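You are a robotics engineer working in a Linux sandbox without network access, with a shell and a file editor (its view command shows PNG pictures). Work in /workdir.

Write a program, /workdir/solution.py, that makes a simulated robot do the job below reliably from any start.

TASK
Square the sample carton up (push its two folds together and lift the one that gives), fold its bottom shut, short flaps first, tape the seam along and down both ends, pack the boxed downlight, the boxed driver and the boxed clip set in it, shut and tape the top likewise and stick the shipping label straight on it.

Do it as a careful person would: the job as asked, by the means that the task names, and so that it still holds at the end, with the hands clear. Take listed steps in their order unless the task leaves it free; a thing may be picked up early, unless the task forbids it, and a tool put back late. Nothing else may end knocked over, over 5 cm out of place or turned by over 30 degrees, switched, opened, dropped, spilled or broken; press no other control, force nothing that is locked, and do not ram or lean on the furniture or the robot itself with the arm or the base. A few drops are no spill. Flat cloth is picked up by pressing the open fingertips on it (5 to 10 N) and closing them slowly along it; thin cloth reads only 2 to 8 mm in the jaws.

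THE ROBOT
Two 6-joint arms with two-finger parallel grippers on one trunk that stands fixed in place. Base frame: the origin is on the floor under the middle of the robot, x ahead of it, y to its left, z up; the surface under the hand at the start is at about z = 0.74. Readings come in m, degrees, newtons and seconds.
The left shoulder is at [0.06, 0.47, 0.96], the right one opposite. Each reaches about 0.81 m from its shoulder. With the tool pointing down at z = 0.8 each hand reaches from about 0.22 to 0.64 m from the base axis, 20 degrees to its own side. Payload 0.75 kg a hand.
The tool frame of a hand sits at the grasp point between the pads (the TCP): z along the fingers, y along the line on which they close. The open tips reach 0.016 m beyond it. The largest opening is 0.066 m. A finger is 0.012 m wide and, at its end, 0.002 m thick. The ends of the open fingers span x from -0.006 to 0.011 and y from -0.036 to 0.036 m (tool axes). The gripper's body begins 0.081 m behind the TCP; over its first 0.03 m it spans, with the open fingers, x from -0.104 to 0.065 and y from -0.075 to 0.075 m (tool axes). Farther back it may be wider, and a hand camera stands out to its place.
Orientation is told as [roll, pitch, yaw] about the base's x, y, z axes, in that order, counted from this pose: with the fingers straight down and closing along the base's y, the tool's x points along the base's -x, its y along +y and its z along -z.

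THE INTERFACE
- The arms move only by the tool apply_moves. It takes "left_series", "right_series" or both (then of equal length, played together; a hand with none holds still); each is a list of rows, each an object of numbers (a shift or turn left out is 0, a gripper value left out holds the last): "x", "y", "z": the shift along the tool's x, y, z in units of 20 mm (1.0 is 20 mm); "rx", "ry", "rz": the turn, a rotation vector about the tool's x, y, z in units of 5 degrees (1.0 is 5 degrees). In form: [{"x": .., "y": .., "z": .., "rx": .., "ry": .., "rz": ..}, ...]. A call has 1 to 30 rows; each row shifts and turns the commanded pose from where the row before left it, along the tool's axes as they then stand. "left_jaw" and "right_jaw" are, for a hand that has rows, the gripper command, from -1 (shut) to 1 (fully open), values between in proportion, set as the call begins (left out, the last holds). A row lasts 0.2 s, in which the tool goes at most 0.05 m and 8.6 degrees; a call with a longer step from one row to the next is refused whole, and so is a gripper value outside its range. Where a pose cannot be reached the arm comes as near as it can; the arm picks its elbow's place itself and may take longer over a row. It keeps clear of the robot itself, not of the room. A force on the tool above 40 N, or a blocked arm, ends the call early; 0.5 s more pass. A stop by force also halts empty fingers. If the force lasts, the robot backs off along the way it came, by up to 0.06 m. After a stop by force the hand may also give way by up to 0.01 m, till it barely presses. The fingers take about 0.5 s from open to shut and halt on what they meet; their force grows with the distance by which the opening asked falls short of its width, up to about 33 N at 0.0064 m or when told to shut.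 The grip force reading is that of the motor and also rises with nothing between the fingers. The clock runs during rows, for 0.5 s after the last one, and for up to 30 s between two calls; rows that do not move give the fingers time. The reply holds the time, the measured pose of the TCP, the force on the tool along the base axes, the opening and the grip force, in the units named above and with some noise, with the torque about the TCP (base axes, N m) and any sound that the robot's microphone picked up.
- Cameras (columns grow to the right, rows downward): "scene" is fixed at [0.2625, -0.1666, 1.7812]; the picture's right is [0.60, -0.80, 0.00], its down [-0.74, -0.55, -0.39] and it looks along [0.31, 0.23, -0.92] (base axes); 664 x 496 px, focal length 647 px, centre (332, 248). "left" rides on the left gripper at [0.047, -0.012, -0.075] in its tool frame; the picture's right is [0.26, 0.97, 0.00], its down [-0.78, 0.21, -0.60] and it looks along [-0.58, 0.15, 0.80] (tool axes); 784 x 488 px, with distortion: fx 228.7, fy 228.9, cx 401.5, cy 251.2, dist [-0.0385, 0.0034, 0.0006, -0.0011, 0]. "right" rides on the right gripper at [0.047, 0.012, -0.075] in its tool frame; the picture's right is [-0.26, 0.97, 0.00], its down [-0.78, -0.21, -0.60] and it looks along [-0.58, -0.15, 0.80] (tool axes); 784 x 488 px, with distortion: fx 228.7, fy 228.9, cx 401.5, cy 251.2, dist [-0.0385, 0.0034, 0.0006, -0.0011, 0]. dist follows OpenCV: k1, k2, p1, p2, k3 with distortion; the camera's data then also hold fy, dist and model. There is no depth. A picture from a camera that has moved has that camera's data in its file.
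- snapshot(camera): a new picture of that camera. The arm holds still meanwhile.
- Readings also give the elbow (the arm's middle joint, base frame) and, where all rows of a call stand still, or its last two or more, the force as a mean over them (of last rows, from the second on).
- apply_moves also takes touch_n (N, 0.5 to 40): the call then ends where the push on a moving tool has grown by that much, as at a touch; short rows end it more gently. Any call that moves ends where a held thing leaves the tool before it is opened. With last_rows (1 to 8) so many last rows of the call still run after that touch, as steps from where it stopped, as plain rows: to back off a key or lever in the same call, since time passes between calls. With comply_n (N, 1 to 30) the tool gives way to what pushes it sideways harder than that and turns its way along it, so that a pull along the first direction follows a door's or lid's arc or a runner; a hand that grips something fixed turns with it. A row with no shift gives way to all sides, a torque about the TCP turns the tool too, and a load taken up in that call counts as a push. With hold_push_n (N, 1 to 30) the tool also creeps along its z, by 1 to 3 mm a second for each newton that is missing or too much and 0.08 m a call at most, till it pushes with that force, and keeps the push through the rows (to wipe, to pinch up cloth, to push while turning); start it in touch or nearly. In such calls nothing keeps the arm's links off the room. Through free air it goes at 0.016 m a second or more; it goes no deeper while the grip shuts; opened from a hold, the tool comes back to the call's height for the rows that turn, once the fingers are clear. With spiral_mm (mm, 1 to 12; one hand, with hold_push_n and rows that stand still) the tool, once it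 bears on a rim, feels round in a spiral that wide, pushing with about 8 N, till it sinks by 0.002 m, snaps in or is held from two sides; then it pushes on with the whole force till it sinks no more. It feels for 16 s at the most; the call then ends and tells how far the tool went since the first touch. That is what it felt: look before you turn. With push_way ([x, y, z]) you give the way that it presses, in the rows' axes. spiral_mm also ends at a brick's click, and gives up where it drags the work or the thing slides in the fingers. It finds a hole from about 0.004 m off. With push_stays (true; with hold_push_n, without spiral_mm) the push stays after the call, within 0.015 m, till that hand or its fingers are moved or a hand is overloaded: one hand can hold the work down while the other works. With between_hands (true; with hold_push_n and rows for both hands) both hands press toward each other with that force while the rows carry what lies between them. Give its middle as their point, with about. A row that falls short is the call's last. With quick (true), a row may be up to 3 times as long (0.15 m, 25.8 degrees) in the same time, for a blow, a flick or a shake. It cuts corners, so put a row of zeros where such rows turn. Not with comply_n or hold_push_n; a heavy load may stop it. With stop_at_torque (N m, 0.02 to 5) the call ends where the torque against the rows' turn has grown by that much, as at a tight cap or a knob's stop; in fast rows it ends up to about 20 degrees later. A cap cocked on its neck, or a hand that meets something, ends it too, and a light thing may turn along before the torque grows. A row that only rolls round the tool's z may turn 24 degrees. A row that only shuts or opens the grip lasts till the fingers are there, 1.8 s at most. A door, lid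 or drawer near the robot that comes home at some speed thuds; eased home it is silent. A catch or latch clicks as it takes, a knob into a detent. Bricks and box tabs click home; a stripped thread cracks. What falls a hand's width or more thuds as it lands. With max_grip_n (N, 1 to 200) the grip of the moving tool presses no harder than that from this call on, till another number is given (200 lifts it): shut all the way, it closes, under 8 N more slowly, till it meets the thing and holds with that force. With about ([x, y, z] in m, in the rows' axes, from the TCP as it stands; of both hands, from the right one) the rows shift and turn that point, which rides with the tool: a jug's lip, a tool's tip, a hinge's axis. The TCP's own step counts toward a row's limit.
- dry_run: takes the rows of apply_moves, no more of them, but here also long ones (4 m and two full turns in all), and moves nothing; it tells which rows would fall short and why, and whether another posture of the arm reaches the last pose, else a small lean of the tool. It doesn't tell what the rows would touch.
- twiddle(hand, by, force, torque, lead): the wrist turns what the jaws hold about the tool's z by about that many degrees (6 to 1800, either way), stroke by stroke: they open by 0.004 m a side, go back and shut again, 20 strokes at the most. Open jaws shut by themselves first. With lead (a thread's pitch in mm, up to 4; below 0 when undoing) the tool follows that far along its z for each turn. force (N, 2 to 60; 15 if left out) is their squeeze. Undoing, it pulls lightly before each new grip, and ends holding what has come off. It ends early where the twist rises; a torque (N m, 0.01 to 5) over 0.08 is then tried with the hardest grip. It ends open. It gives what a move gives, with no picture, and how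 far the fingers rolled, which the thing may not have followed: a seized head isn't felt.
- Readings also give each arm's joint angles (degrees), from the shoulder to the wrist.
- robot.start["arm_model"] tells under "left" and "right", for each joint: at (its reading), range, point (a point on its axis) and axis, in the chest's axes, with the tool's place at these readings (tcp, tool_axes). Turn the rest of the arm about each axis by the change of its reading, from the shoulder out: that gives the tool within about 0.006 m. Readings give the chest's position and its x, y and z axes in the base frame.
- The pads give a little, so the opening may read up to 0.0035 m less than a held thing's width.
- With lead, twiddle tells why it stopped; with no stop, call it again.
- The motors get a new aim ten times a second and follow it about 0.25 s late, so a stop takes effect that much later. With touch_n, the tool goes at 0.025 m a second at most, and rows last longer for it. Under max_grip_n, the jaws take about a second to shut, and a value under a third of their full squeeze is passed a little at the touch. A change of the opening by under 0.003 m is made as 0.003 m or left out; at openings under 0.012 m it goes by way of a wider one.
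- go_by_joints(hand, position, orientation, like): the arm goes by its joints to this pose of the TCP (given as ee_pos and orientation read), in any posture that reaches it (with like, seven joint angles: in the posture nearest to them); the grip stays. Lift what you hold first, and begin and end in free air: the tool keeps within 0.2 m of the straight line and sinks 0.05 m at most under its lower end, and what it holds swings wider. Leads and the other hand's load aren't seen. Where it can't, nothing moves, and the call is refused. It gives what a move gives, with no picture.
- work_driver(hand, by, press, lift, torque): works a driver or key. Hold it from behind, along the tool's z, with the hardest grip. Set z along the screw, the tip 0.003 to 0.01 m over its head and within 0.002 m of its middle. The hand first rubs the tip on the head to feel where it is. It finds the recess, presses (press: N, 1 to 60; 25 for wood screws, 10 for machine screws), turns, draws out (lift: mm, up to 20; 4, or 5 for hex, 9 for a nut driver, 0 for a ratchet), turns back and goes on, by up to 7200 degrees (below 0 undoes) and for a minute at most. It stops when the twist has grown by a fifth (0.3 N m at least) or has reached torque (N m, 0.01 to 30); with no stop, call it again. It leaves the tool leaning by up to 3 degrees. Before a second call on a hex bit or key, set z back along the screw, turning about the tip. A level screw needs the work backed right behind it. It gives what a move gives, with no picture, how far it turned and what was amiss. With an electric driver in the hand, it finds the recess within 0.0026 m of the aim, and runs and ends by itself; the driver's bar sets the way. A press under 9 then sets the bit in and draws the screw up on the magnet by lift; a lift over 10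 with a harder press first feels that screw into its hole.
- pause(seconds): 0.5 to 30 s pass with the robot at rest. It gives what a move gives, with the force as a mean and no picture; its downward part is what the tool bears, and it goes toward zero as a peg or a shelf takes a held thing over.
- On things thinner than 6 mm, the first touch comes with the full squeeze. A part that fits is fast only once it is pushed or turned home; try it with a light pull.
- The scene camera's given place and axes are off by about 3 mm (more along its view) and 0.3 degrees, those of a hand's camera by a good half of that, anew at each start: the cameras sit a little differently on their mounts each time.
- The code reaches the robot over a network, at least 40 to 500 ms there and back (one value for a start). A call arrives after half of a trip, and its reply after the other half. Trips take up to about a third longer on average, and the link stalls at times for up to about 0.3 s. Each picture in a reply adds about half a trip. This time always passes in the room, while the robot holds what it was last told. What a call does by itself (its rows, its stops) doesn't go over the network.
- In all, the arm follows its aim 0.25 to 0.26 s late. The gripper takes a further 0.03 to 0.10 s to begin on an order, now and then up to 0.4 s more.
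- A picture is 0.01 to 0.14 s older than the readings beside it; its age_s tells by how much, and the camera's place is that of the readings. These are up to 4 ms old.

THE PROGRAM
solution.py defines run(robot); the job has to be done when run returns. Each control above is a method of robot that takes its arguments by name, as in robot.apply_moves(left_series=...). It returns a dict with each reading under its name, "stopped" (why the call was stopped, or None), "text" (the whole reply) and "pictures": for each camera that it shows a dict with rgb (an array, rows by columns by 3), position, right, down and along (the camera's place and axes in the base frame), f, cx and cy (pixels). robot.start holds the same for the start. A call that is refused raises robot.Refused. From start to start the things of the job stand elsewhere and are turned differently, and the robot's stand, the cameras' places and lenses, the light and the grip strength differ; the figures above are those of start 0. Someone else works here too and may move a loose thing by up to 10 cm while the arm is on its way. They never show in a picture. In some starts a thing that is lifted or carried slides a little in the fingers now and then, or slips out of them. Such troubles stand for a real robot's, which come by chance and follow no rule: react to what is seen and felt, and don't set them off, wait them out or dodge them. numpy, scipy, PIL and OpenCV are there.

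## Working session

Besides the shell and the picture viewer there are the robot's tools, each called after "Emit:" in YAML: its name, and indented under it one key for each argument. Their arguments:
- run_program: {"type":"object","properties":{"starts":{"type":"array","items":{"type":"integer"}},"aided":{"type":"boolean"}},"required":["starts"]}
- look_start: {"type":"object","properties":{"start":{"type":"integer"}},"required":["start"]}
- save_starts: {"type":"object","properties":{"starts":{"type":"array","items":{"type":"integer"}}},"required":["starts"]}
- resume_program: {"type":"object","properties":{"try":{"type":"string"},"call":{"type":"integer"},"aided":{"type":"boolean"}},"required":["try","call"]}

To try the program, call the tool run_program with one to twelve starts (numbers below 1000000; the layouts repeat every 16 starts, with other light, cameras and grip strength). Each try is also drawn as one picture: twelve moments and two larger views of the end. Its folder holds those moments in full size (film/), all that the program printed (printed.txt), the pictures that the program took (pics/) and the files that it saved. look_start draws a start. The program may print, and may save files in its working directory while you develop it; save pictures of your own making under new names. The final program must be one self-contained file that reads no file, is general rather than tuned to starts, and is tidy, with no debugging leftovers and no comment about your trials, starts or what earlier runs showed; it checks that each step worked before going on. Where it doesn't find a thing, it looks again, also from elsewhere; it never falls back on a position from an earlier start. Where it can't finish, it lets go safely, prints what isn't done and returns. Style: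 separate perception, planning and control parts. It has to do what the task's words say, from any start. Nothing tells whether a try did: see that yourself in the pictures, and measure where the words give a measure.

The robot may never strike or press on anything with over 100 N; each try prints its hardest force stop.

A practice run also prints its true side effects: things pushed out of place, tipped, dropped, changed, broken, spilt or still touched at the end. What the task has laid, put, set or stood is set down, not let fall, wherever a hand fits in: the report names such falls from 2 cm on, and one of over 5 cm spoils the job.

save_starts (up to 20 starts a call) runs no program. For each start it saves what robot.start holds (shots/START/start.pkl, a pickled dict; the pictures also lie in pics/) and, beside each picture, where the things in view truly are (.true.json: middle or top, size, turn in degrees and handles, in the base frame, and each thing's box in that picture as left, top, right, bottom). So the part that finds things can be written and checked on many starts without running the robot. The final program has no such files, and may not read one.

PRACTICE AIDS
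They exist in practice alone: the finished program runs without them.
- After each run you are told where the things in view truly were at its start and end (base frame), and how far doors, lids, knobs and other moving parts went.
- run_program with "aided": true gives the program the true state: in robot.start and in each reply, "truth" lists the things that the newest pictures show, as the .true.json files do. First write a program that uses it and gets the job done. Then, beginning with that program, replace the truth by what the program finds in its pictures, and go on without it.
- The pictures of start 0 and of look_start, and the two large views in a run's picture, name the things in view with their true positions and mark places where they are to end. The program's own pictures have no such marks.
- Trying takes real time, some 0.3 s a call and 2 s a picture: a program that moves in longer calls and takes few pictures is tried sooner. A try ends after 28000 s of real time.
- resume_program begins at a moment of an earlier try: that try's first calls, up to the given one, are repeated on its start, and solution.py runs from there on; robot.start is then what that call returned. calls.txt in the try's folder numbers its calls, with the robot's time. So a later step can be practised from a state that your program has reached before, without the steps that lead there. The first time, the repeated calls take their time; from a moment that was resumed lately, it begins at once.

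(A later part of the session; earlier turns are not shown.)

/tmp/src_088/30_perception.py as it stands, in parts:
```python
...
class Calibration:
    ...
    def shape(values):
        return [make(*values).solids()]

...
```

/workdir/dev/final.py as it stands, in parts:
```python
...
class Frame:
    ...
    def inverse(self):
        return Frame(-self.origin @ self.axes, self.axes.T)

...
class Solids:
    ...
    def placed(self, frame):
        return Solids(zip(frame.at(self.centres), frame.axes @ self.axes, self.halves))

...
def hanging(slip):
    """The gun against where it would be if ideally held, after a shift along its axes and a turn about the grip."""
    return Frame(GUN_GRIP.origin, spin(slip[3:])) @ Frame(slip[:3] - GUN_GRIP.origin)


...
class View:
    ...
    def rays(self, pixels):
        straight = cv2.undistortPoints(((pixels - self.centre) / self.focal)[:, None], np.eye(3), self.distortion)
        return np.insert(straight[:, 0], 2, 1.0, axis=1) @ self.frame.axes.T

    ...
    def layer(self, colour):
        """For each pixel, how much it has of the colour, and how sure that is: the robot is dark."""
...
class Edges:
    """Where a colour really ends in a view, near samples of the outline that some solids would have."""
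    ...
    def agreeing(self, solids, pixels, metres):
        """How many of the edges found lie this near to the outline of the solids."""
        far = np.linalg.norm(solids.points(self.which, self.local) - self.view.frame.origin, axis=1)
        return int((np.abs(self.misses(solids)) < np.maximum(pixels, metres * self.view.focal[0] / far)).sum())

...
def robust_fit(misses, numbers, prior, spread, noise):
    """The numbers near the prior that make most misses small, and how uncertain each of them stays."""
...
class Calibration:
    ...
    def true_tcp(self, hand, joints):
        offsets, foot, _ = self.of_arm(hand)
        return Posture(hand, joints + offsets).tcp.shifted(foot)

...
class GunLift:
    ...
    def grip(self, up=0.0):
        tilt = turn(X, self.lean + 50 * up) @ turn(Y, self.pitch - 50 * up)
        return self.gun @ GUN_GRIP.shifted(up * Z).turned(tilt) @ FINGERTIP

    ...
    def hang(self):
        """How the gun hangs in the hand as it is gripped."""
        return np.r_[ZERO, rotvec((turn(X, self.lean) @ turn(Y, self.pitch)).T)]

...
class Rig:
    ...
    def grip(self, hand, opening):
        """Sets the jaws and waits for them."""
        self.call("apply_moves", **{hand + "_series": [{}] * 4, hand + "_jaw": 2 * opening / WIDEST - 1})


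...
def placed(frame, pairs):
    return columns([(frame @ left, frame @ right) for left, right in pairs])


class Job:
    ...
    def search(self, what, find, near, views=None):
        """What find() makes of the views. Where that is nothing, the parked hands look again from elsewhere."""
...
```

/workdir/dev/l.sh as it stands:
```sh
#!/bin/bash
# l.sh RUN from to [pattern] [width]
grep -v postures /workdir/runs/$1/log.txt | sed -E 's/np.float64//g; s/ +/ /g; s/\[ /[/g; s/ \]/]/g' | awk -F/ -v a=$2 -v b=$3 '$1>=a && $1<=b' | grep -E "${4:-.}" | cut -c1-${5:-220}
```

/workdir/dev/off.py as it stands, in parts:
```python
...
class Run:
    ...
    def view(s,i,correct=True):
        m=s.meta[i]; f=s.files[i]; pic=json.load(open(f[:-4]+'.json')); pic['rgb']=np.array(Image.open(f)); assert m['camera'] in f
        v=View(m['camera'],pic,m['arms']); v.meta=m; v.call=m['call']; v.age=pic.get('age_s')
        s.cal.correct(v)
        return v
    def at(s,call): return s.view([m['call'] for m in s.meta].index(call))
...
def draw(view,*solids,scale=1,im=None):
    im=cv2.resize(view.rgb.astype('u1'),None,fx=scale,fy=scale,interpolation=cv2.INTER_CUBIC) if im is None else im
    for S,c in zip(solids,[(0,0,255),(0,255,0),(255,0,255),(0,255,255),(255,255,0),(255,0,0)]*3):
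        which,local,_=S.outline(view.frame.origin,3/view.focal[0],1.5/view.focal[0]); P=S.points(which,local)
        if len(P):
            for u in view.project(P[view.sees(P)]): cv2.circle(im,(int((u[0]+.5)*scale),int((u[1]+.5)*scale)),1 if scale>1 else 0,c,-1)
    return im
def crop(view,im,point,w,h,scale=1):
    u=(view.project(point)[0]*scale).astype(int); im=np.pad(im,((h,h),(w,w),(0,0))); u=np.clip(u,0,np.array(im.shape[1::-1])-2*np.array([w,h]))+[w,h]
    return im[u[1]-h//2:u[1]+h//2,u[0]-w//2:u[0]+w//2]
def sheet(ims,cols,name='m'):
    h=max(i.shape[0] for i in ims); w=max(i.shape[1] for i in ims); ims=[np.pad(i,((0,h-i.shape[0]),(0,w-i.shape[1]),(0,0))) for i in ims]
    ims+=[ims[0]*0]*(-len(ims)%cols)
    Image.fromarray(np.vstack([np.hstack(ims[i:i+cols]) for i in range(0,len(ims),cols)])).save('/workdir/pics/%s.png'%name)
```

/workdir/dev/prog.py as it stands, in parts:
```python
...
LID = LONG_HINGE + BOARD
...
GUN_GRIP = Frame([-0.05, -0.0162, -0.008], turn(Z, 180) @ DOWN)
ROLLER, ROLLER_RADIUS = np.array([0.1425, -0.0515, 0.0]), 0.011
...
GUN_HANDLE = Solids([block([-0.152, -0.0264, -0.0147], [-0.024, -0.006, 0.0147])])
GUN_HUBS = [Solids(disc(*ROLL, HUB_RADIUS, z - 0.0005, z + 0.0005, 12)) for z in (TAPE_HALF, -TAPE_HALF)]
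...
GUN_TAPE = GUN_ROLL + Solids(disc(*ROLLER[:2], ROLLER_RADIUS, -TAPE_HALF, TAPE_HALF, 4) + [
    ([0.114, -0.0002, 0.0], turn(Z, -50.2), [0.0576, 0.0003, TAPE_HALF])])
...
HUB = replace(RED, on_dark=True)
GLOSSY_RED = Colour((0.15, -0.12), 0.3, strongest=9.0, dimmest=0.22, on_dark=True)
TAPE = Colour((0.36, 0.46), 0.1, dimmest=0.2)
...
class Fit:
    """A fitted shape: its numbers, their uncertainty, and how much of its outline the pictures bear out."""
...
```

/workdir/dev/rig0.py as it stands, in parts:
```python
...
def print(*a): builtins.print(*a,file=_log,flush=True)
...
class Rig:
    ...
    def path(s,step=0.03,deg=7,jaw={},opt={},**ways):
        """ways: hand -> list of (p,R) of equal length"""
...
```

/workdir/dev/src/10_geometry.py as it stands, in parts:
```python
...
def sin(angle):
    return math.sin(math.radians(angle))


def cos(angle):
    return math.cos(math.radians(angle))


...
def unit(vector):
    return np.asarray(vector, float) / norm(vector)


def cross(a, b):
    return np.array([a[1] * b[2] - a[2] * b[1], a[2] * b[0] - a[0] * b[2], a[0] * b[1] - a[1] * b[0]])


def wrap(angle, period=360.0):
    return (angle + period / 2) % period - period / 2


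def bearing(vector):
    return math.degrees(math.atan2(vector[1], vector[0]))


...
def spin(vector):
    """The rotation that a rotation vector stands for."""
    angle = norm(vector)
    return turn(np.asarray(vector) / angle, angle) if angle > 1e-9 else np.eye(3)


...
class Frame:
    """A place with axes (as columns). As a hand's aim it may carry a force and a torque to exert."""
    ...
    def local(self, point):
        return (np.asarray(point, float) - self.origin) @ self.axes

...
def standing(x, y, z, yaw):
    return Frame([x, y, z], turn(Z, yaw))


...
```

```bash
cd /workdir && cat > /tmp/a.py <<'E'
from off import *
r=Run('099_start17')
cs=[m['call'] for m in r.meta if 409<m['call']<427]
print(cs)
vs=[r.at(c) for c in (413,415,cs[-2])]
r=Run('099_start7')
vs+=[r.at(1348)]
sheet([cv2.resize(v.rgb,None,fx=.8,fy=.8) for v in vs],2)
E
./py /tmp/a.py; sed -n '/^def plan_gun_slides/,/^def [a-z_]*(/p;/^class GunLift/,/^def /p' dev/src/47_plan_tape.py | head -5; cat dev/src/47_plan_tape.py
```

```text
[410, 411, 412, 413, 414, 415, 418, 421, 424]
class GunLift:
    """How the lying gun is taken up and laid back.

    The hand leans sideways to keep the forearm off its stop, and pitches to allow for the gun's sag. The gun
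    rolls up from its side with its nose near the table, and sweeps round meanwhile to spare the wrist.


# ======================================================================================
# Planning: the tape gun. While it is held, the right arm's tool is the gun's frame moved to its roller.
# ======================================================================================

GUN_WEIGHT, GUN_BALANCE, GUN_OPENING = 4.5, np.array([0.02, -0.01, 0.0]), 0.044
GUN_NOSE = np.array([0.147, -0.058, -GUN_HALF_WIDTH])
GUN_LEANS, GUN_SWEEPS = ((7, 7), (10, 7), (13, 7), (13, 3), (16, 0)), (-20, -35, -50, -65)


@dataclass
class GunLift:
    """How the lying gun is taken up and laid back.

    The hand leans sideways to keep the forearm off its stop, and pitches to allow for the gun's sag. The gun
    rolls up from its side with its nose near the table, and sweeps round meanwhile to spare the wrist.
    """
    gun: Frame
    lean: float
    pitch: float
    sweep: float

    def grip(self, up=0.0):
        tilt = turn(X, self.lean + 50 * up) @ turn(Y, self.pitch - 50 * up)
        return self.gun @ GUN_GRIP.shifted(up * Z).turned(tilt) @ FINGERTIP

    @property
    def hang(self):
        """How the gun hangs in the hand as it is gripped."""
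        return np.r_[ZERO, rotvec((turn(X, self.lean) @ turn(Y, self.pitch)).T)]

    def rollers(self):
        def rolled(share, up):
            axes = turn(Z, self.sweep * share) @ self.gun.axes @ turn(Y, 28 * share) @ turn(X, 58 * share)
            return Frame(self.gun.at(GUN_NOSE) + up * Z, axes) @ Frame(ROLLER - GUN_NOSE)

        return [rolled(k / 10, min(0.01, 0.005 * k)) for k in range(11)] + [rolled(1.2, 0.05), rolled(1.45, 0.15)]

    def taking(self):
        """The fingertips' path down to the handle and up with the gun."""
        fingers = gun_as_tool(self.hang, 90).inverse() @ FINGERTIP
        return [self.grip(0.13), self.grip(0.06)] + [roller @ fingers for roller in self.rollers()]

    def laying(self, hang):
        """The fingertips' path that lays the gun back. It has slid in the jaws, but squares itself as it rolls."""
        held, lying = gun_as_tool(hang), gun_as_tool(self.hang + hang * [1, 0, 0, 0, 0, 0], 90)
        return [roller.shifted(0.002 * Z) @ held.blend(lying, done).inverse() @ FINGERTIP
                for roller, done in zip(self.rollers()[::-1], np.r_[0, 0, np.linspace(0, 1, 11)])]


def plan_gun_slides(gun, goal, obstacles):
    """Paths of the fingertips that pinch the handle from above and slide the gun to a goal, or part of the way."""
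    def suits(tips):
        tcp = tips @ FINGERTIP.inverse()
        return joint_solutions("right", tcp) and obstacles.distance(tcp.at(OPEN_HAND)).min() > 0.003

    start, body = place_of(gun), GUN_BULK.placed(lying_gun(0, 0, 0))
    grips = [Frame([along, GUN_GRIP.origin[1], -0.014], turn(X, roll) @ turn(Y, pitch) @ turn(Z, back) @ DOWN)
             for roll in (0, 14, -14) for back in (0, 180)
             for along, pitch in ((-0.06, 0), (-0.06, -20), (-0.045, -40), (-0.12, 0), (-0.085, 20), (-0.135, 30))]
    grips = [grip for grip in grips if suits(gun @ grip)]
    for moved, turned in ((1, 1), (1, 0.5), (0.5, 0.5), (0.6, 0.15)):
        end = start + np.r_[moved * (goal.origin[:2] - start[:2]), turned * wrap(goal.yaw - gun.yaw)]
        for course, grip in itertools.product(plan_slides(body, start, end, obstacles, [(0, -0.07, 0.07)] * 2)[:2], grips):
            path = [lying_gun(*place) @ grip for place in [start] + course]
            if all(map(suits, path[::-1])):
                yield [hover_over(path[0]).shifted(0.03 * Z)] + path + [hover_over(path[-1])]


def gun_as_tool(hang, most=(10, 9, 30)):
    """The roller as the hand's tool. The wrist can make good only so much of each turn of the gun in the jaws."""
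    roller = GUN_GRIP.inverse() @ hanging(hang) @ Frame(ROLLER)
    return Frame(roller.origin, GUN_GRIP.axes.T @ spin(np.clip(hang[3:], np.negative(most), most)))


def rolling(x, z, slope, push=(0, 0)):
    """The roller in the carton's frame, z above the shut flaps. The handle rises toward +x with the slope."""
    return Frame([x, 0, LID + z], turn(Z, 180) @ turn(Y, slope) @ np.column_stack([X, Z, -Y]), [push[0], 0, push[1]])


def pried(roller, angle):
    """The aim for a roller that the hand presses on by turning the gun about the grip."""
    grip = Frame(GUN_GRIP.origin - ROLLER)
    return (roller @ grip @ Frame(axes=turn(Z, angle)) @ grip.inverse()).pushing(roller.push)


# The near wall takes no steeper gun: the strip of tape that runs down to the roller would lean on its edge.
WALL_SLOPES = {FAR_END: 110.0, NEAR_END: 35.0}
# Heights on an end wall: where the roller is first pressed on, and to which it then runs.
WALL_START, WALL_RUNS = -0.036, {FAR_END: (-0.053, -0.008), NEAR_END: (-0.057, -0.016)}
# How far the roller wanders sideways at the first, second and third press, as the handle shifts in the jaws.
WALL_DRIFTS = {FAR_END: (-0.005, -0.002, -0.002), NEAR_END: (0.006, 0.0, 0.0)}
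# The torque about the grip with which the roller bears hard enough for the tape to stick, and the widest pry.
WALL_TORQUES, MOST_PRY = {FAR_END: 0.86, NEAR_END: 0.68}, 23.0


def on_wall(end, z, pry=0.0, force=0.0, gap=0.0):
    """The roller on the wall at one end of the seam."""
    return pried(rolling(end * (END + ROLLER_RADIUS + gap), z, WALL_SLOPES[end], (-end * force, 0)), end * pry)


def on_top(x, force=0.0, gap=0.0, slope=80.0):
    """The roller on the seam. At this slope it lies right under the grip, so the push does not pry."""
    return rolling(x, ROLLER_RADIUS + gap, slope, (0, -force))


def plan_leaving_seam():
    """Up from the far wall and back over the carton. The gun leans, so that the wrist stays bent."""
    return [rolling(x, 0.06, slope).shifted(y * Y).turned(turn(X, lean))
            for x, y, slope, lean in ((END + 0.04, 0, 50, -20), (0.0, 0.08, 75, -20), (-0.08, 0.16, 70, 0))]


def holding_aside(force=0.0, up=0.0):
    """The open left fingertips on the far flap, leaning out of the gun's way."""
    return Frame([0.03, -0.064, LID + 0.003 + up], leaning(-90, 30, 270), -force * Z)


def plan_end_views(carton, end):
    """Poses from which the hand at that end of the seam sees the tape on the wall and on the top."""
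    eyes = [carton.frame.at([end * out, -end * aside, LID + up]) for out, aside, up in ((0.26, 0.17, 0.15), (0.24, 0.07, 0.14))]
    return [peering(eye, carton.frame.at([end * END, 0.0, LID]), 120 + 45 * end) for eye in eyes]
```

View /workdir/pics/m.png

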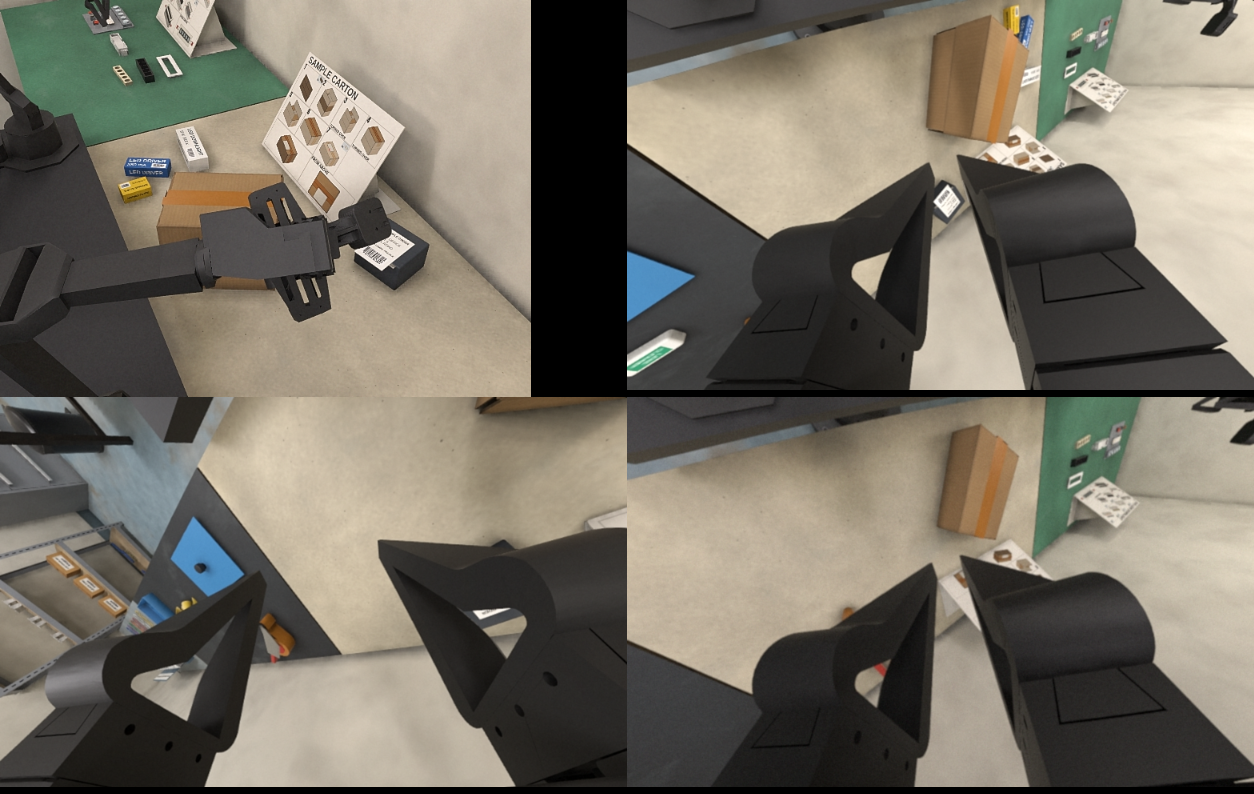

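```bash
cd /workdir && cat > /tmp/a.py <<'E'
from off import *
r=Run('099_start17')
v=r.at(424); 
for c,px in ((424,(280/.8,(637-397)/.8)),):
    v=r.at(c); d=v.rays(np.array([px],float))[0]; o=v.frame.origin; print(c,o+d*(0.77-o[2])/d[2])
for name,call in (('099_start17',404),('099_start7',1337)):
    r=Run(name); a=r.job.right
    ms=[m for m in r.moves if m[0]=='right' and abs(abs(m[6])-call)<6]
    for m in ms: print(name,m[6],m[2].round(),m[7].round(1))
E
./py /tmp/a.py; sed -n '400,407p' runs/099_start17/calls.txt;  sed -n '1332,1339p' runs/099_start7/calls.txt; dev/l.sh 099_start7 1325 1337 "" 200; grep -l "held thing left" runs/0[89]*/log.txt | while read f; do grep -H "TROUBLE Trouble a move was stopped.*held thing" $f | sed -E 's/runs.//; s/.log.txt//; s/TROUBLE Trouble a move was stopped: stopped in//; s/: the held.*one//' | cut -c1-150; done
```

```text
424 [ 0.7 -0.6  0.8]
099_start17 399 [ 30. -27. 127. -85. -31.  59.] [-4.  -1.4 -7.2  0.1  0.1 -0.1]
099_start17 -401 [ 30. -27. 127. -85. -31.  59.] [-3.3 -1.6 -7.1  0.1  0.1 -0.1]
099_start17 406 [-31.  -0. 120. -96. -84.   2.] [ 0.3 -0.2 -2.1 -0.  -0.  -0.1]
099_start17 407 [-36. -14. 135. -98. -89.  -0.] [ 3.1 -1.3 -0.9  0.   0.  -0.1]
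099_start7 1332 [ 32. -26. 140. -54. -28.  30.] [-0.4  1.3 -7.9  0.1  0.1 -0.1]
099_start7 -1334 [ 32. -26. 140. -54. -28.  31.] [-0.7  0.2 -6.9  0.1  0.1 -0. ]
099_start7 1339 [ -51.    5.  109. -106.  -99.   12.] [-2.2  4.5 -1.9 -0.1 -0.1 -0.1]
099_start7 1340 [ -46.  -15.  132. -104.  -95.   10.] [ 1.8 -3.   0.3 -0.  -0.   0.1]
400 919.5 s pause
401 919.9 s snapshot
402 920.3 s snapshot
403 921.3 s snapshot
404 925.4 s apply_moves
405 927.2 s apply_moves
406 929.2 s apply_moves
407 930.9 s apply_moves
1332 2557.4 s apply_moves
1333 2558.9 s pause
1334 2559.0 s snapshot
1335 2559.2 s snapshot
1336 2560.2 s snapshot
1337 2564.3 s apply_moves
1338 2565.7 s apply_moves
1339 2567.6 s apply_moves
1326/2543 G run -13 p10 rips 3 true [137 17 -13] est [116 -6 11] aim [112 -6 13] turn [0.4 -2.4 -10.] F [2 2 -5] tw 1.12 op 22.2 box [389 -40 792] 150 q [96 31 104 57 -60 -99]
1332/2557 HEARD snap
1335/2559 in hand [5.8 -0.3 5.9 7. 3.4 -0.5] 132 226
1336/2559 G back true [-76 191 64] est [-72 187 63] aim [-71 189 59] turn [0.1 -0.7 0.4] F [1 0 -7] tw 0.18 op 19.6 box [389 -40 792] 150 q [32 -26 140 -54 -28 31]
1336/2559 lay 10.009664773988334
1337/2564 HEARD thud
1337/2564 STOPPED stopped in row 14 (right hand): the held thing left the tool; the commanded pose is now the measured one
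1337/2564 TROUBLE Trouble a move was stopped: stopped in row 14 (right hand): the held thing left the tool; the commanded pose is now the measured one return_gun:2716 put_gun_back:2736 move:2021 play:
1337/2564 r [435 -542 1061] miss [0 0 0 0 0 0] F [0 0 1] op 0 q [-45 6 113 -104 -93 10] |
090_start1:104/160  row 4 (left hand) make_room:2194 <genexpr>:2194 set_aside:2213 transfer:2247 pick_box:2264
090_start17:99/179  row 4 (left hand) make_room:2194 <genexpr>:2194 set_aside:2213 transfer:2247 pick_box:2264
090_start17:812/1801  row 20 (right hand) tape_seam:2613 take_gun:2525 move:1902 play:1920 check:1927
091_start7:88/157  row 9 (left hand) make_room:2205 <genexpr>:2205 set_aside:2224 transfer:2259 set_down:2284
095_start1:365/769  row 4 (right hand) seal:2588 tape_seam:2742 tape_wall:2679 press_on_wall:2667 move:1970
095_start15:84/129  row 4 (left hand) make_room:2286 <genexpr>:2286 set_aside:2305 transfer:2339 pick_box:2356
095_start7:594/1199  row 13 (right hand) return_gun:2632 put_gun_back:2650 move:1970 play:1987 check:2003
099_start17:404/925  row 12 (right hand) return_gun:2716 put_gun_back:2736 move:2021 play:2038 check:2054
099_start34:136/252  row 4 (right hand) make_room:2344 <genexpr>:2344 hand_over:2370 transfer:2394 pick_box:2411
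099_start35:478/1034  row 4 (left hand) pack:2853 put_in:2875 pick_box:2411 move:2021 play:2038
099_start35:504/1064  row 4 (left hand) pack:2853 put_in:2875 pick_box:2411 move:2021 play:2038
099_start7:1337/2564  row 14 (right hand) return_gun:2716 put_gun_back:2736 move:2021 play:2038 check:2054
```

```bash
cd /workdir && for a in "35 465 530" "15 530 560" "38 125 150" "34 125 150"; do set -- $a; echo "== $1"; dev/l.sh 099_start$1 $2 $3 " at \| has \|TROUBLE\|T est\|HEARD" 150 | sed 's/a move was stopped: stopped in//' | cut -c1-130; done
```

```text
== 35
== 15
== 38
== 34
```

```bash
cd /workdir && cat dev/l.sh; for a in "35 465 530" "15 530 560" "38 125 150" "34 125 150"; do set -- $a; echo "== $1"; dev/l.sh 099_start$1 $2 $3 "" 400 | grep " at \| has \|TROUBLE\|T est\|HEARD" | sed 's/a move was stopped: stopped in//' | cut -c1-130; done
```

```text
#!/bin/bash
# l.sh RUN from to [pattern] [width]
grep -v postures /workdir/runs/$1/log.txt | sed -E 's/np.float64//g; s/ +/ /g; s/\[ /[/g; s/ \]/]/g' | awk -F/ -v a=$2 -v b=$3 '$1>=a && $1<=b' | grep -E "${4:-.}" | cut -c1-${5:-220}
== 35
468/1016 T est [508. 310. 761.] 162 boxed downlight [511 307 761] yaw -18.0 tilt 0
477/1031 at downlight l [510 312 757] miss [0 3 -1 0 0 0] F [4 -2 -1] op 55 q [20 33 102 0 30 6] |
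478/1034 TROUBLE Trouble  row 4 (left hand): the held thing left the tool; the commanded pose is now the measured one pack:2853 pu
492/1043 T est [496. 316. 761.] 164 boxed downlight [497 313 761] yaw -17.0 tilt 0
497/1052 T est [494. 316. 761.] 163 boxed downlight [497 313 761] yaw -17.0 tilt 0
503/1063 at downlight l [498 315 759] miss [2 0 1 0 0 0] F [-3 0 0] op 55 q [20 31 106 0 28 7] |
504/1064 TROUBLE Trouble  row 4 (left hand): the held thing left the tool; the commanded pose is now the measured one pack:2853 pu
518/1074 T est [483. 318. 761.] 163 boxed downlight [483 316 761] yaw -18.0 tilt 0
523/1083 T est [480. 318. 761.] 162 boxed downlight [483 316 761] yaw -18.0 tilt 0
530/1096 at downlight l [483 318 758] miss [1 0 0 0 0 0] F [-1 1 3] op 55 q [20 29 109 1 27 5] |
== 15
534/1072 T est [439. 319. 756.] 147 boxed driver [433 319 756] yaw -32.0 tilt 0
541/1084 at driver l [441 319 748] miss [1 0 0 0 0 0] F [-3 0 1] op 0 q [21 29 112 3 34 172] |
542/1085 has driver l [435 321 832] miss [0 0 0 0 0 0] F [0 0 -3] op 0 q [21 17 112 2 47 173] |
542/1085 TROUBLE Trouble the driver is not in the hand pack:2853 put_in:2875 pick_box:2414
556/1097 T est [411. 250. 756.] 150 boxed driver [404 251 756] yaw -31.0 tilt 0
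== 38
127/203 T est [345. 266. 755.] 8 boxed clip set [348 267 755] yaw -172.0 tilt 0
135/218 at clip set l [344 265 746] miss [-1 -1 0 0 0 0] F [0 0 0] op 0 q [37 25 121 -2 33 41] |
136/219 has clip set l [344 264 831] miss [0 -2 0 0 0 0] F [0 1 -3] op 0 q [37 13 118 -2 48 41] |
136/219 TROUBLE Trouble the clip set is not in the hand make_room:2341 <genexpr>:2341 set_aside:2360 transfer:2394 pick_box:2414
147/229 T est [601. 237. 761.] 149 boxed downlight [605 239 761] yaw 150.0 tilt 0
147/229 T est [441. 321. 756.] 120 boxed driver [443 323 756] yaw -61.0 tilt 0
147/229 T est [287. 213. 755.] 18 boxed clip set [290 214 755] yaw -162.0 tilt 0
== 34
128/235 T est [585. -15. 756.] 45 boxed driver [582 -21 756] yaw 45.0 tilt 0
135/250 at driver r [590 -14 749] miss [1 -3 -1 0 0 0] F [4 3 0] op 45 q [39 62 57 9 22 -15] |
136/252 TROUBLE Trouble  row 4 (right hand): the held thing left the tool; the commanded pose is now the measured one make_room:23
147/263 T est [479. 298. 761.] 150 boxed downlight [477 297 761] yaw -30.0 tilt 0
147/263 T est [572. -32. 756.] 45 boxed driver [569 -34 758] yaw 44.0 tilt 2
147/263 T est [258. 216. 755.] 0 boxed clip set [256 215 755] yaw 180.0 tilt 0
```

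```bash
cd /workdir && dev/l.sh 099_start7 335 445 "G |in hand|pry|TROUBLE|C seen|pressed" 175 | sed -E 's/ box \[.*//' | head -50
```

```text
338/756 in hand [3.7 -1.8 4.5 -6.1 1. -0.] 130 208
344/764 G ready true [-152 8 -36] est [-147 4 -35] aim [-146 5 -36] turn [0.1 -0.4 -0.] F [-2 -2 -3] tw -0.01 op 20.6
345/766 pry 2.0 borne 0.77 op 20.6
346/768 pry 3.6 borne 0.88 op 20.8
346/768 G z -36 pry 3 rips 1 true [-152 9 -36] est [-124 3 -28] aim [-124 5 -30] turn [0.1 -0.3 3.] F [-4 0 -8] tw -0.89 op 20.8
349/770 pressed [4.3 -1.9 4.6 -5.4 2. 2.3] 135 226
349/770 G seen -0 -33 true [-135 3 -33] est [-124 3 -27] aim [-124 5 -30] turn [-0.1 0.7 2.4] F [-4 -1 -7] tw -0.83 op 20.8
350/772 pry 3.6 borne 0.61 op 20.8
351/774 pry 6.1 borne 0.89 op 20.8
353/776 G run -56 p6 rips 2 true [-136 3 -45] est [-122 3 -37] aim [-117 5 -44] turn [-0.2 0.9 3.3] F [-1 3 -4] tw -0.85 op 20.8
354/778 pry 6.1 borne 0.79 op 21.0
355/780 pry 7.5 borne 0.88 op 21.3
357/781 G run -11 p7 rips 3 true [-133 3 -6] est [-118 5 4] aim [-113 5 4] turn [-0.3 1.7 4.1] F [-3 3 -6] tw -0.80 op 21.3
362/786 in hand [2.2 3.3 -1. 2.7 7.5 1.2] 117 259
370/801 G on top 1 true [-107 12 9] est [-109 -1 10] aim [-108 0 10] turn [0.3 -1.9 -0.9] F [0 0 7] tw 0.14 op 20.4
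373/806 G third rips 0 true [-45 18 9] est [-47 2 10] aim [-40 0 10] turn [0.4 -2.4 -1.3] F [-2 -5 5] tw -0.09 op 20.4
382/826 in hand [2. 4.1 -2.5 2.5 6.4 1.2] 102 219
385/833 G end rips 0 true [117 16 9] est [114 -2 9] aim [122 0 11] turn [0.6 -3.2 -1.3] F [-2 0 8] tw -0.09 op 20.4
391/842 in hand [9.5 0.9 2.5 -4.6 3.5 0.3] 113 290
397/863 G ready true [148 4 -33] est [144 -5 -37] aim [146 -6 -36] turn [0.3 -1.4 -0.8] F [1 -3 -6] tw 0.34 op 20.4
398/865 pry 2.0 borne 0.51 op 20.6
399/866 pry 4.0 borne 0.60 op 20.7
400/867 pry 5.5 borne 0.64 op 20.8
401/868 pry 6.7 borne 0.73 op 20.8
401/868 G z -36 pry 6 rips 1 true [148 4 -33] est [116 -4 -21] aim [119 -6 -19] turn [0.2 -1. -7.5] F [5 -1 -5] tw 1.07 op 20.8
404/870 pressed [10.2 1. 3.9 -2.4 1.7 -4.1] 153 289
404/870 G seen 1 -34 true [134 11 -27] est [116 -4 -21] aim [119 -6 -19] turn [0.6 -3.2 -4.4] F [4 -1 -4] tw 1.03 op 20.8
405/876 pry 6.7 borne 0.42 op 20.8
406/878 pry 9.3 borne 0.49 op 21.1
407/879 pry 11.5 borne 0.59 op 21.5
408/880 pry 13.0 borne 0.81 op 21.7
410/882 G run -59 p13 rips 2 true [139 40 -43] est [105 -4 -25] aim [107 -6 -25] turn [2.2 -12.3 -8.2] F [5 0 -3] tw 1.13 op 21.7
411/885 pry 13.0 borne -0.06 op 21.3
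413/887 G run -18 p-1 rips 2 true [119 42 7] est [89 -4 19] aim [107 -6 16] turn [2.4 -13.1 -6.1] F [1 -1 -7] tw 0.30 op 21.3
422/902 in hand [2.5 1.6 4.5 10.4 -7.1 -3.5] 151 222
423/902 G back true [-51 183 70] est [-57 183 70] aim [-58 186 67] turn [0.1 -0.8 -0.1] F [2 3 -7] tw 0.15 op 21.0
427/909 in hand [2.8 -0.4 5.7 4.3 -7.9 -4.2] 129 146
428/909 G back true [-359 478 -22] est [-366 476 -23] aim [-363 478 -28] turn [0.2 -0.9 0.5] F [4 -1 -4] tw 0.32 op 21.0
444/936 C seen 261/269 doubt 0.2 [198, 206, 244, 257, 198] [(292, 393), (62, 786), (351, 396), (-644, 796)] est [392 -51 876] yaw 153.9 th 89 up [90 90 53 55] | true [394 -50 
444/936 TROUBLE Trouble the long flaps are not shut seal:2644 see_seam:2292 check_shut:2631
```

```bash
cd /workdir && cat dev/t_hang.py | head -60; grep -n "GUN_\|ROLL\|HUB\|def hanging" -A0 dev/src/20_shapes.py; sed -n '/^def hanging/,/^$/p' dev/src/20_shapes.py
```

```text
"""t_hang.py RUNPREFIX.. : fit_held_gun against truth on all logged looks"""
from off import *
import re,multiprocessing as mp
class D: pass
prog.DEV=D()
K=np.array([1e3,1e3,1e3,1,1,1])
def one(d):
    try: r=Run(d)
    except Exception: return []
    idx={m['call']:i for i,m in enumerate(r.meta)}; out=[]; hang=None; last=-99
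    for l in open(d+'/log.txt'):
        m=re.match(r'(\d+)/\d+\s+lift (\S+) (\S+)',l)
        if m: hang=GunLift(None,float(m[2]),float(m[3]),0).hang
        m=re.match(r'(\d+)/\d+\s+(in hand|pressed) \[([^\]]*)\]',l)
        if not m or hang is None: continue
        c=int(m[1]); a,b=r.view(idx[c]-1),r.view(idx[c]); T=[t for t in b.meta['truth'] if 'gun' in t['name']] or [t for t in a.meta['truth'] if 'gun' in t['name']]
        if not T or a.arms['right'][1]<0.012: continue
        ideal=r.cal.true_tcp('right',a.arms['right'][0])@GUN_GRIP.inverse(); t0=time.time()
        guess=hang.copy()
        if m[2]=='pressed': guess[5]=float(m[3].split()[5])+3
        fit=fit_held_gun(a,b,ideal,guess); G=ideal@hanging(fit.numbers); t=T[0]; cc=np.array(t['centre']); dd=unit(np.array(t['handles'][0])-cc)
        w=np.degrees(cross(unit(G.axes@[-0.094,-0.017,0]),dd)); e=G.local(cc+spin(w)@G.axes@ROLLER)-ROLLER
        true=cc+spin(w)@G.axes@ROLLER; old=(ideal@hanging(hang)).local(true)-ROLLER; slope=np.degrees(np.arctan2(-G.axes[2,0],-G.axes[:2,0]@level(SEAM)[:2]))
        out.append((os.path.basename(d),c,fit.numbers*K,fit.matched,fit.expected,e*1000,time.time()-t0,old*1000,slope,true[2]))
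        if fit.share>0.33 and m[2]!='pressed': hang=fit.numbers
    return out
if __name__=='__main__':
    R=sum(mp.Pool(2).map(one,sorted(d for p in sys.argv[1:] for d in glob.glob('/workdir/runs/%s*'%p)),1),[])
    E=np.array([x[5] for x in R]); print(len(R),'mean',E.mean(0),'rms',np.sqrt((E**2).mean(0)),'|z|>6:',(abs(E[:,2])>6).sum(),'>9:',(abs(E[:,2])>9).sum(),'share %.2f'%np.mean([x[3]/x[4] for x in R]),'t %.1f'%np.mean([x[6] for x in R]))
    for x in sorted(R,key=lambda x:-norm(x[5]*[1,.5,1]))[:8]: print(*x[:6])
    pickle.dump(R,open('/tmp/hang.pkl','wb'))
191:GUN_HALF_WIDTH = 0.029
192:GUN_GRIP = Frame([-0.05, -0.0162, -0.008], turn(Z, 180) @ DOWN)
193:ROLLER, ROLLER_RADIUS = np.array([0.1425, -0.0515, 0.0]), 0.011
194:ROLL, ROLL_RADIUS, HUB_RADIUS, TAPE_HALF = (0.0365, 0.0102), 0.053, 0.036, 0.025
195:GUN_HANDLE = Solids([block([-0.152, -0.0264, -0.0147], [-0.024, -0.006, 0.0147])])
196:GUN_HUBS = [Solids(disc(*ROLL, HUB_RADIUS, z - 0.0005, z + 0.0005, 12)) for z in (TAPE_HALF, -TAPE_HALF)]
197:GUN_ROLL = Solids(disc(*ROLL, ROLL_RADIUS, -TAPE_HALF, TAPE_HALF, 12))
198:GUN_TAPE = GUN_ROLL + Solids(disc(*ROLLER[:2], ROLLER_RADIUS, -TAPE_HALF, TAPE_HALF, 4) + [
--
200:GUN_BULK = GUN_HANDLE + GUN_ROLL + Solids([block([-0.03, -0.03, -0.029], [0.09, 0.01, 0.025]),
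--
204:def hanging(slip):
--
206:    return Frame(GUN_GRIP.origin, spin(slip[3:])) @ Frame(slip[:3] - GUN_GRIP.origin)
--
210:    return Frame([x, y, TABLE + GUN_HALF_WIDTH], turn(Z, yaw) @ turn(X, 180 * over))
def hanging(slip):
    """The gun against where it would be if ideally held, after a shift along its axes and a turn about the grip."""
    return Frame(GUN_GRIP.origin, spin(slip[3:])) @ Frame(slip[:3] - GUN_GRIP.origin)
```

```bash
cd /workdir && for s in 1 7 14 15 17 21 4 34 35 38 43 44; do echo -n "$s: "; grep "G on top\|G third\|G end" runs/099_start$s/log.txt | sed -E 's/ +/ /g; s/\[ /[/g' | sed -E 's/.*G (on top|third|end).* true \[[-0-9]+ ([-0-9]+) .* est \[[-0-9]+ ([-0-9]+) .* aim.*/\2(\3)/' | tr '\n' ' '; echo -n " | "; grep "in hand" runs/099_start$s/log.txt | awk '{s+=$(NF-1)/$NF; n++; if($(NF-1)/$NF<0.55)b++} END{printf "share %.2f low %d/%d\n", s/n,b,n}'; done
```

```text
1: -1(0) 5(2) 5(1) -2(0) 14(4) 6(1) 1(-1) 1(0) -1(-1)  | share 0.62 low 8/23
7: 12(-1) 18(2) 16(-2) 5(1) 9(4) 18(1) 8(1) 13(2) 22(5) 10(0) 10(1) 18(3) 5(1) 8(2) 5(1) 10(1) 10(3) 7(3)  | share 0.57 low 18/37
14: 6(1) 6(3) 0(1) 6(1) 7(4) 7(5)  | share 0.63 low 2/17
15: 5(1) 7(2) 2(1) 6(2) 7(4) 4(2) 5(2) 4(3) 1(1)  | share 0.54 low 13/22
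17: 5(0) 8(3) -3(-1)  | share 0.72 low 0/6
21: 2(1) 2(1) 1(2) 3(2) 5(3) 0(1)  | share 0.67 low 0/16
4: 5(1) 6(3) 5(3) 2(2) 3(2) 4(3)  | share 0.65 low 2/15
34: 6(3) 7(3) -5(2) 4(2) 5(3) 3(4)  | share 0.56 low 6/20
35: 5(-1) 5(2) 1(-1) 3(1) 4(1) 4(1)  | share 0.61 low 5/14
38: 4(3) 7(4) -1(1) 3(1) 5(2) 2(0)  | share 0.56 low 6/14
43: -3(0) 0(2) -5(-2) 2(2) 2(3) 3(1)  | share 0.64 low 4/14
44: 1(0) 4(1) 6(0) 2(1) 2(3) 3(2)  | share 0.58 low 5/14
```

```bash
cd /workdir && cat > dev/v_hang.py <<'E'
from off import *
import re
class D: pass
prog.DEV=D()
ims=[]
for arg in sys.argv[1:]:
    name,c=arg.split(':'); c=int(c); r=Run(name)
    l=[l for l in open(r.dir+'/log.txt') if l.startswith('%d/'%c) and ('in hand' in l or 'pressed' in l)][0]
    n=np.array(re.search(r'\[(.*?)\]',l)[1].split(),float)/[1e3,1e3,1e3,1,1,1]
    a,b=r.at(c-1),r.at(c); ideal=r.cal.true_tcp('right',a.arms['right'][0])@GUN_GRIP.inverse(); G=ideal@hanging(n)
    P=[p.placed(G) for p in (GUN_HANDLE,*GUN_HUBS,GUN_TAPE)]
    ims.append(draw(a,*P)[:400,60:700]); ims.append(crop(b,draw(b,*P,scale=2),G.origin,560,400,2))
sheet(ims,2)
E
./py dev/v_hang.py 099_start7:362 099_start7:382 099_start7:391
```

```text
(no output)
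```

View /workdir/pics/m.png

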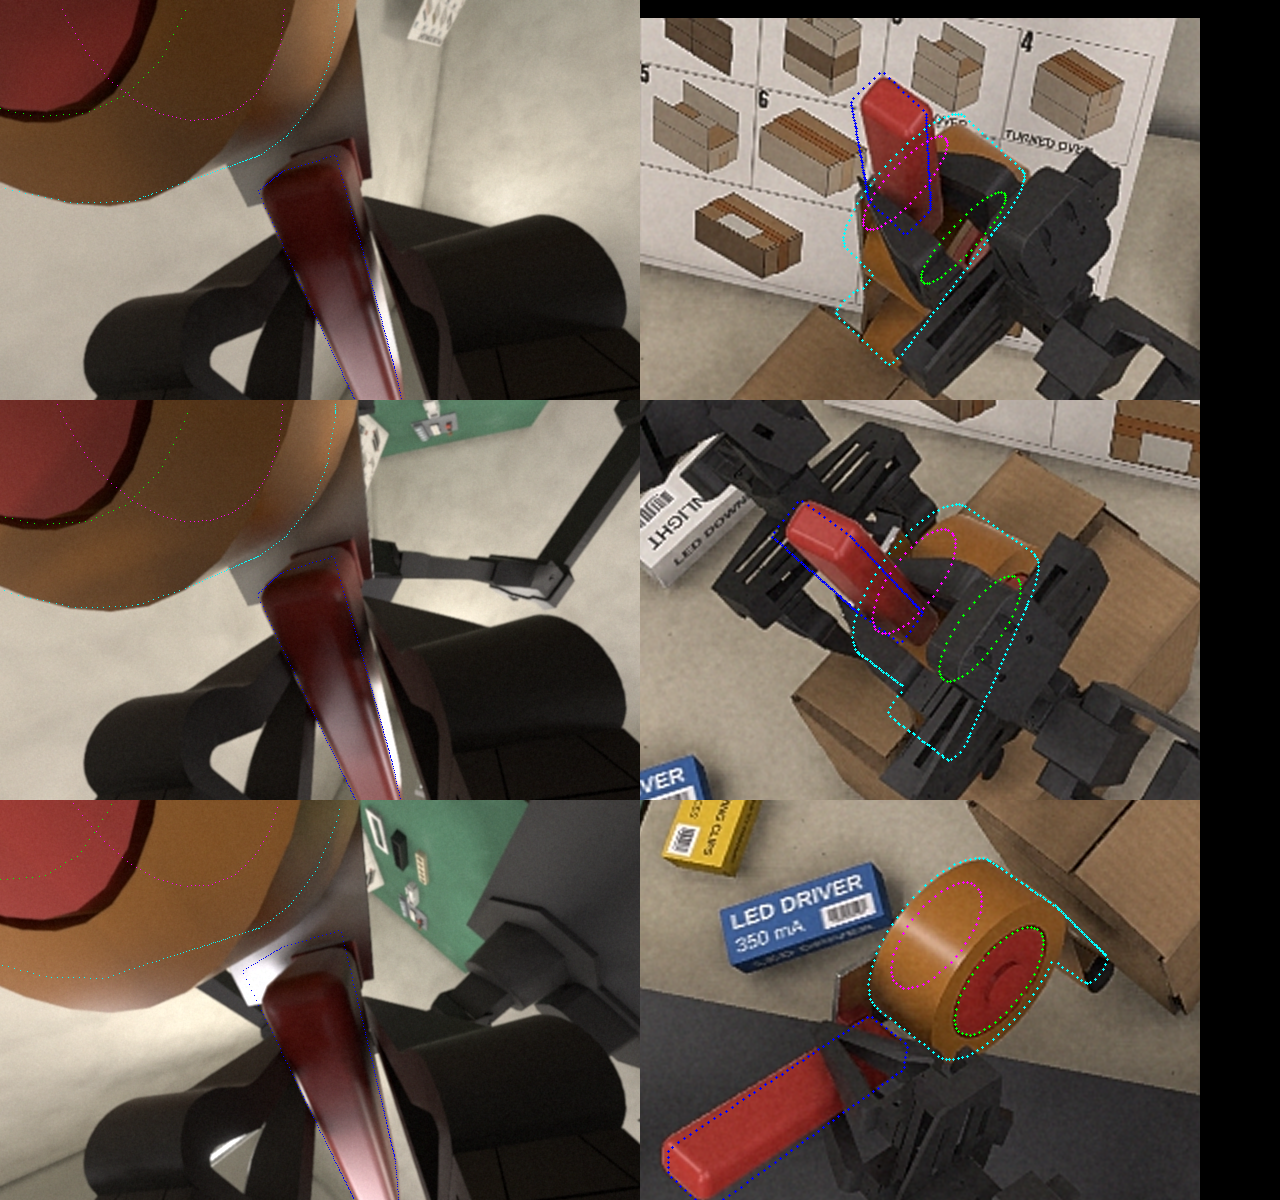

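```bash
cd /workdir && sed -n '/^class Frame/,/^def standing/p' dev/src/10_geometry.py | grep -A7 "def nudged\|def offset_to\|def turned" ; cat > dev/t_hang2.py <<'E'
"""variants of the held-gun fit against truth, relative to the carton"""
from off import *
import re,multiprocessing as mp
class D: pass
prog.DEV=D()
K=np.array([1e3,1e3,1e3,1,1,1])
def fit_sway(views,colours,shape,prior,spread,reaches,sway,noise=0.5):
    layers=[(view,k,view.layer(colour)) for view in views for k,colour in enumerate(colours)]
    numbers=prior
    def misses(values):
        parts=shape(values); f=sway(values)
        return np.concatenate([found.misses(parts[k],f if found.view is views[0] else None) for k,found in edges])
    for reach in reaches:
        solids=shape(numbers); views[0].frame=sway(numbers)
        screens=[[p for p in solids if p is not own] for own in solids]
        edges=[(k,Edges(view,layer,solids[k],reach,sum(screens[k][1:],screens[k][0]))) for view,k,layer in layers]
        numbers,doubt=robust_fit(misses,numbers,prior,spread,max(noise,reach/8))
    solids=shape(numbers); views[0].frame=sway(numbers)
    return Fit(numbers,doubt,sum(f.agreeing(solids[k],0.45*reaches[-1],0) for k,f in edges),sum(f.expected for _,f in edges))
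def variant(a,b,ideal,n0,sw,reaches=(16,10,7,7)):
    cam=a.frame; grip=ideal@GUN_GRIP
    def err(v): return grip@Frame(v[6:9],spin(v[9:]))@grip.inverse()
    def gun(v): return err(v)@ideal@hanging(v[:6])
    def parts(v): return [p.placed(gun(v)) for p in (GUN_HANDLE,*GUN_HUBS,GUN_TAPE)]
    f=fit_sway([a,b],[GLOSSY_RED,HUB,HUB,TAPE],parts,np.r_[n0,np.zeros(6)],np.r_[0.005,0.001,0.003,4,6,5,sw],reaches,lambda v:err(v)@cam)
    a.frame=cam
    return gun(f.numbers),f
VARS={'s1':[0.002]*3+[1]*3,'s2':[0.004]*3+[2]*3}
def one(d):
    try: r=Run(d)
    except Exception: return []
    idx={m['call']:i for i,m in enumerate(r.meta)}; out=[]; E=None
    for l in open(d+'/log.txt'):
        m=re.search(r'C seen .* est \[(.*?)\] yaw (\S+) .*true \[(.*?)\] yaw (\S+)',l)
        if m: E=standing(*np.array(m[1].split(),float)/1e3,float(m[2]))
        m=re.match(r'(\d+)/\d+\s+(in hand|pressed) \[([^\]]*)\]',l)
        if not m: continue
        c=int(m[1]); a,b=r.view(idx[c]-1),r.view(idx[c]); T=[t for t in b.meta['truth'] if 'gun' in t['name']] or [t for t in a.meta['truth'] if 'gun' in t['name']]
        if not T or a.arms['right'][1]<0.012: continue
        ideal=r.cal.true_tcp('right',a.arms['right'][0])@GUN_GRIP.inverse(); n=np.array(m[3].split(),float)/K
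        o,R,_=b.meta['cp']; th=b.meta['ang'].get('th',2); mid=o+R@np.array([0,-0.085*cos(th),0.00175+0.085*sin(th)]); F=standing(*mid,E.yaw+wrap(bearing(R[:,1])-E.yaw,180))
        G0=ideal@hanging(n); p=E.local(G0.at(ROLLER))
        if abs(p[1])>0.04: continue
        phase=('P' if m[2]=='pressed' else '')+('top0' if p[0]<0 and p[2]>LID else 'top1' if p[2]>LID else 'far' if p[0]<0 else 'near')
        t=T[0]; cc=np.array(t['centre']); dd=unit(np.array(t['handles'][0])-cc); a.clear[:]=1
        res={}
        for name in ['now']+list(VARS):
            G,f=(G0,None) if name=='now' else variant(a,b,ideal,n,VARS[name])
            w=np.degrees(cross(unit(G.axes@[-0.094,-0.017,0]),dd)); true=cc+spin(w)@G.axes@ROLLER
            res[name]=((F.local(true)-E.local(G.at(ROLLER)))*1000,f)
        out.append((os.path.basename(d),c,phase,res))
    return out
def report(R):
    for ph in ('far','Pfar','top0','top1','near','Pnear'):
        S=[x for x in R if x[2]==ph]
        for name in S[0][3]:
            E=np.array([x[3][name][0] for x in S]); print('%-6s %-4s'%(ph,name),len(S),'mean',E.mean(0),'sd',E.std(0),'y range %.0f %.0f'%(E[:,1].min(),E[:,1].max()),'' if S[0][3][name][1] is None else 'share %.2f'%np.mean([x[3][name][1].share for x in S]))
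if __name__=='__main__':
    R=sum(mp.Pool(2).map(one,sorted(d for p in sys.argv[1:] for d in glob.glob('/workdir/runs/%s*'%p)),1),[])
    pickle.dump(R,open('/tmp/hang.pkl','wb')); report(R)
E
time ./py dev/t_hang2.py 099 095
```

```text
    def turned(self, rotation):
        return Frame(self.origin, rotation @ self.axes, self.push, self.twist)

    def nudged(self, change):
        """Shifted by the first three numbers and turned by the last three."""
        return self.shifted(change[:3]).turned(spin(change[3:]))

    def pushing(self, push=ZERO, twist=ZERO):
        return Frame(self.origin, self.axes, push, twist)

    def offset_to(self, other):
        return np.r_[other.origin - self.origin, rotvec(other.axes @ self.axes.T)]

    def blend(self, other, share):
        return self.nudged(share * self.offset_to(other)).pushing(
            self.push + share * (other.push - self.push), self.twist + share * (other.twist - self.twist))


far    now  58 mean [-1.1  0.9 -1.1] sd [2.4 2.5 1.6] y range -7 6 
far    s1   58 mean [-0.8 -1.2 -1.3] sd [2.3 2.6 1.8] y range -8 6 share 0.71
far    s2   58 mean [-1.  -1.9 -1.7] sd [2.7 3.  2.3] y range -8 7 share 0.71
Pfar   now  58 mean [-4.3 -3.4 -3.3] sd [6.  9.2 4.7] y range -37 7 
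Pfar   s1   58 mean [-4.2 -4.  -3.4] sd [6.1 8.4 4.3] y range -36 5 share 0.61
Pfar   s2   58 mean [-1.7 -3.3 -2.5] sd [8.6 7.3 4.5] y range -31 8 share 0.61
top0   now  63 mean [-1.9  1.6 -0.5] sd [2.2 3.3 1.4] y range -10 13 
top0   s1   63 mean [-2.5 -0.2 -0.7] sd [2.  3.9 1.6] y range -11 12 share 0.59
top0   s2   63 mean [-2.8 -1.7 -0.7] sd [2.1 4.7 1.6] y range -13 13 share 0.60
top1   now  87 mean [-1.5  0.6 -0.1] sd [3.6 5.6 3.3] y range -27 16 
top1   s1   87 mean [-1.4 -0.5 -0.3] sd [3.4 5.9 3. ] y range -30 20 share 0.53
top1   s2   87 mean [-1.5 -1.4 -0.2] sd [3.4 5.9 2.9] y range -30 17 share 0.53
near   now  60 mean [-1.   0.2  2.1] sd [2.8 5.  3.3] y range -15 10 
near   s1   60 mean [-0.2 -1.4  1.7] sd [2.6 6.  2.9] y range -19 9 share 0.53
near   s2   60 mean [ 0.1 -2.2  1.2] sd [3.2 5.7 3. ] y range -19 8 share 0.52
Pnear  now  78 mean [-0.9 -1.4  2.5] sd [2.9 5.8 3.6] y range -24 9 
Pnear  s1   78 mean [ 0.4 -2.1  1.3] sd [2.3 5.6 3. ] y range -21 13 share 0.59
Pnear  s2   78 mean [ 0.7 -3.1  0.7] sd [2.6 5.5 3.5] y range -19 15 share 0.60
real	2m44.616s
user	4m57.249s
sys	0m3.424s
```

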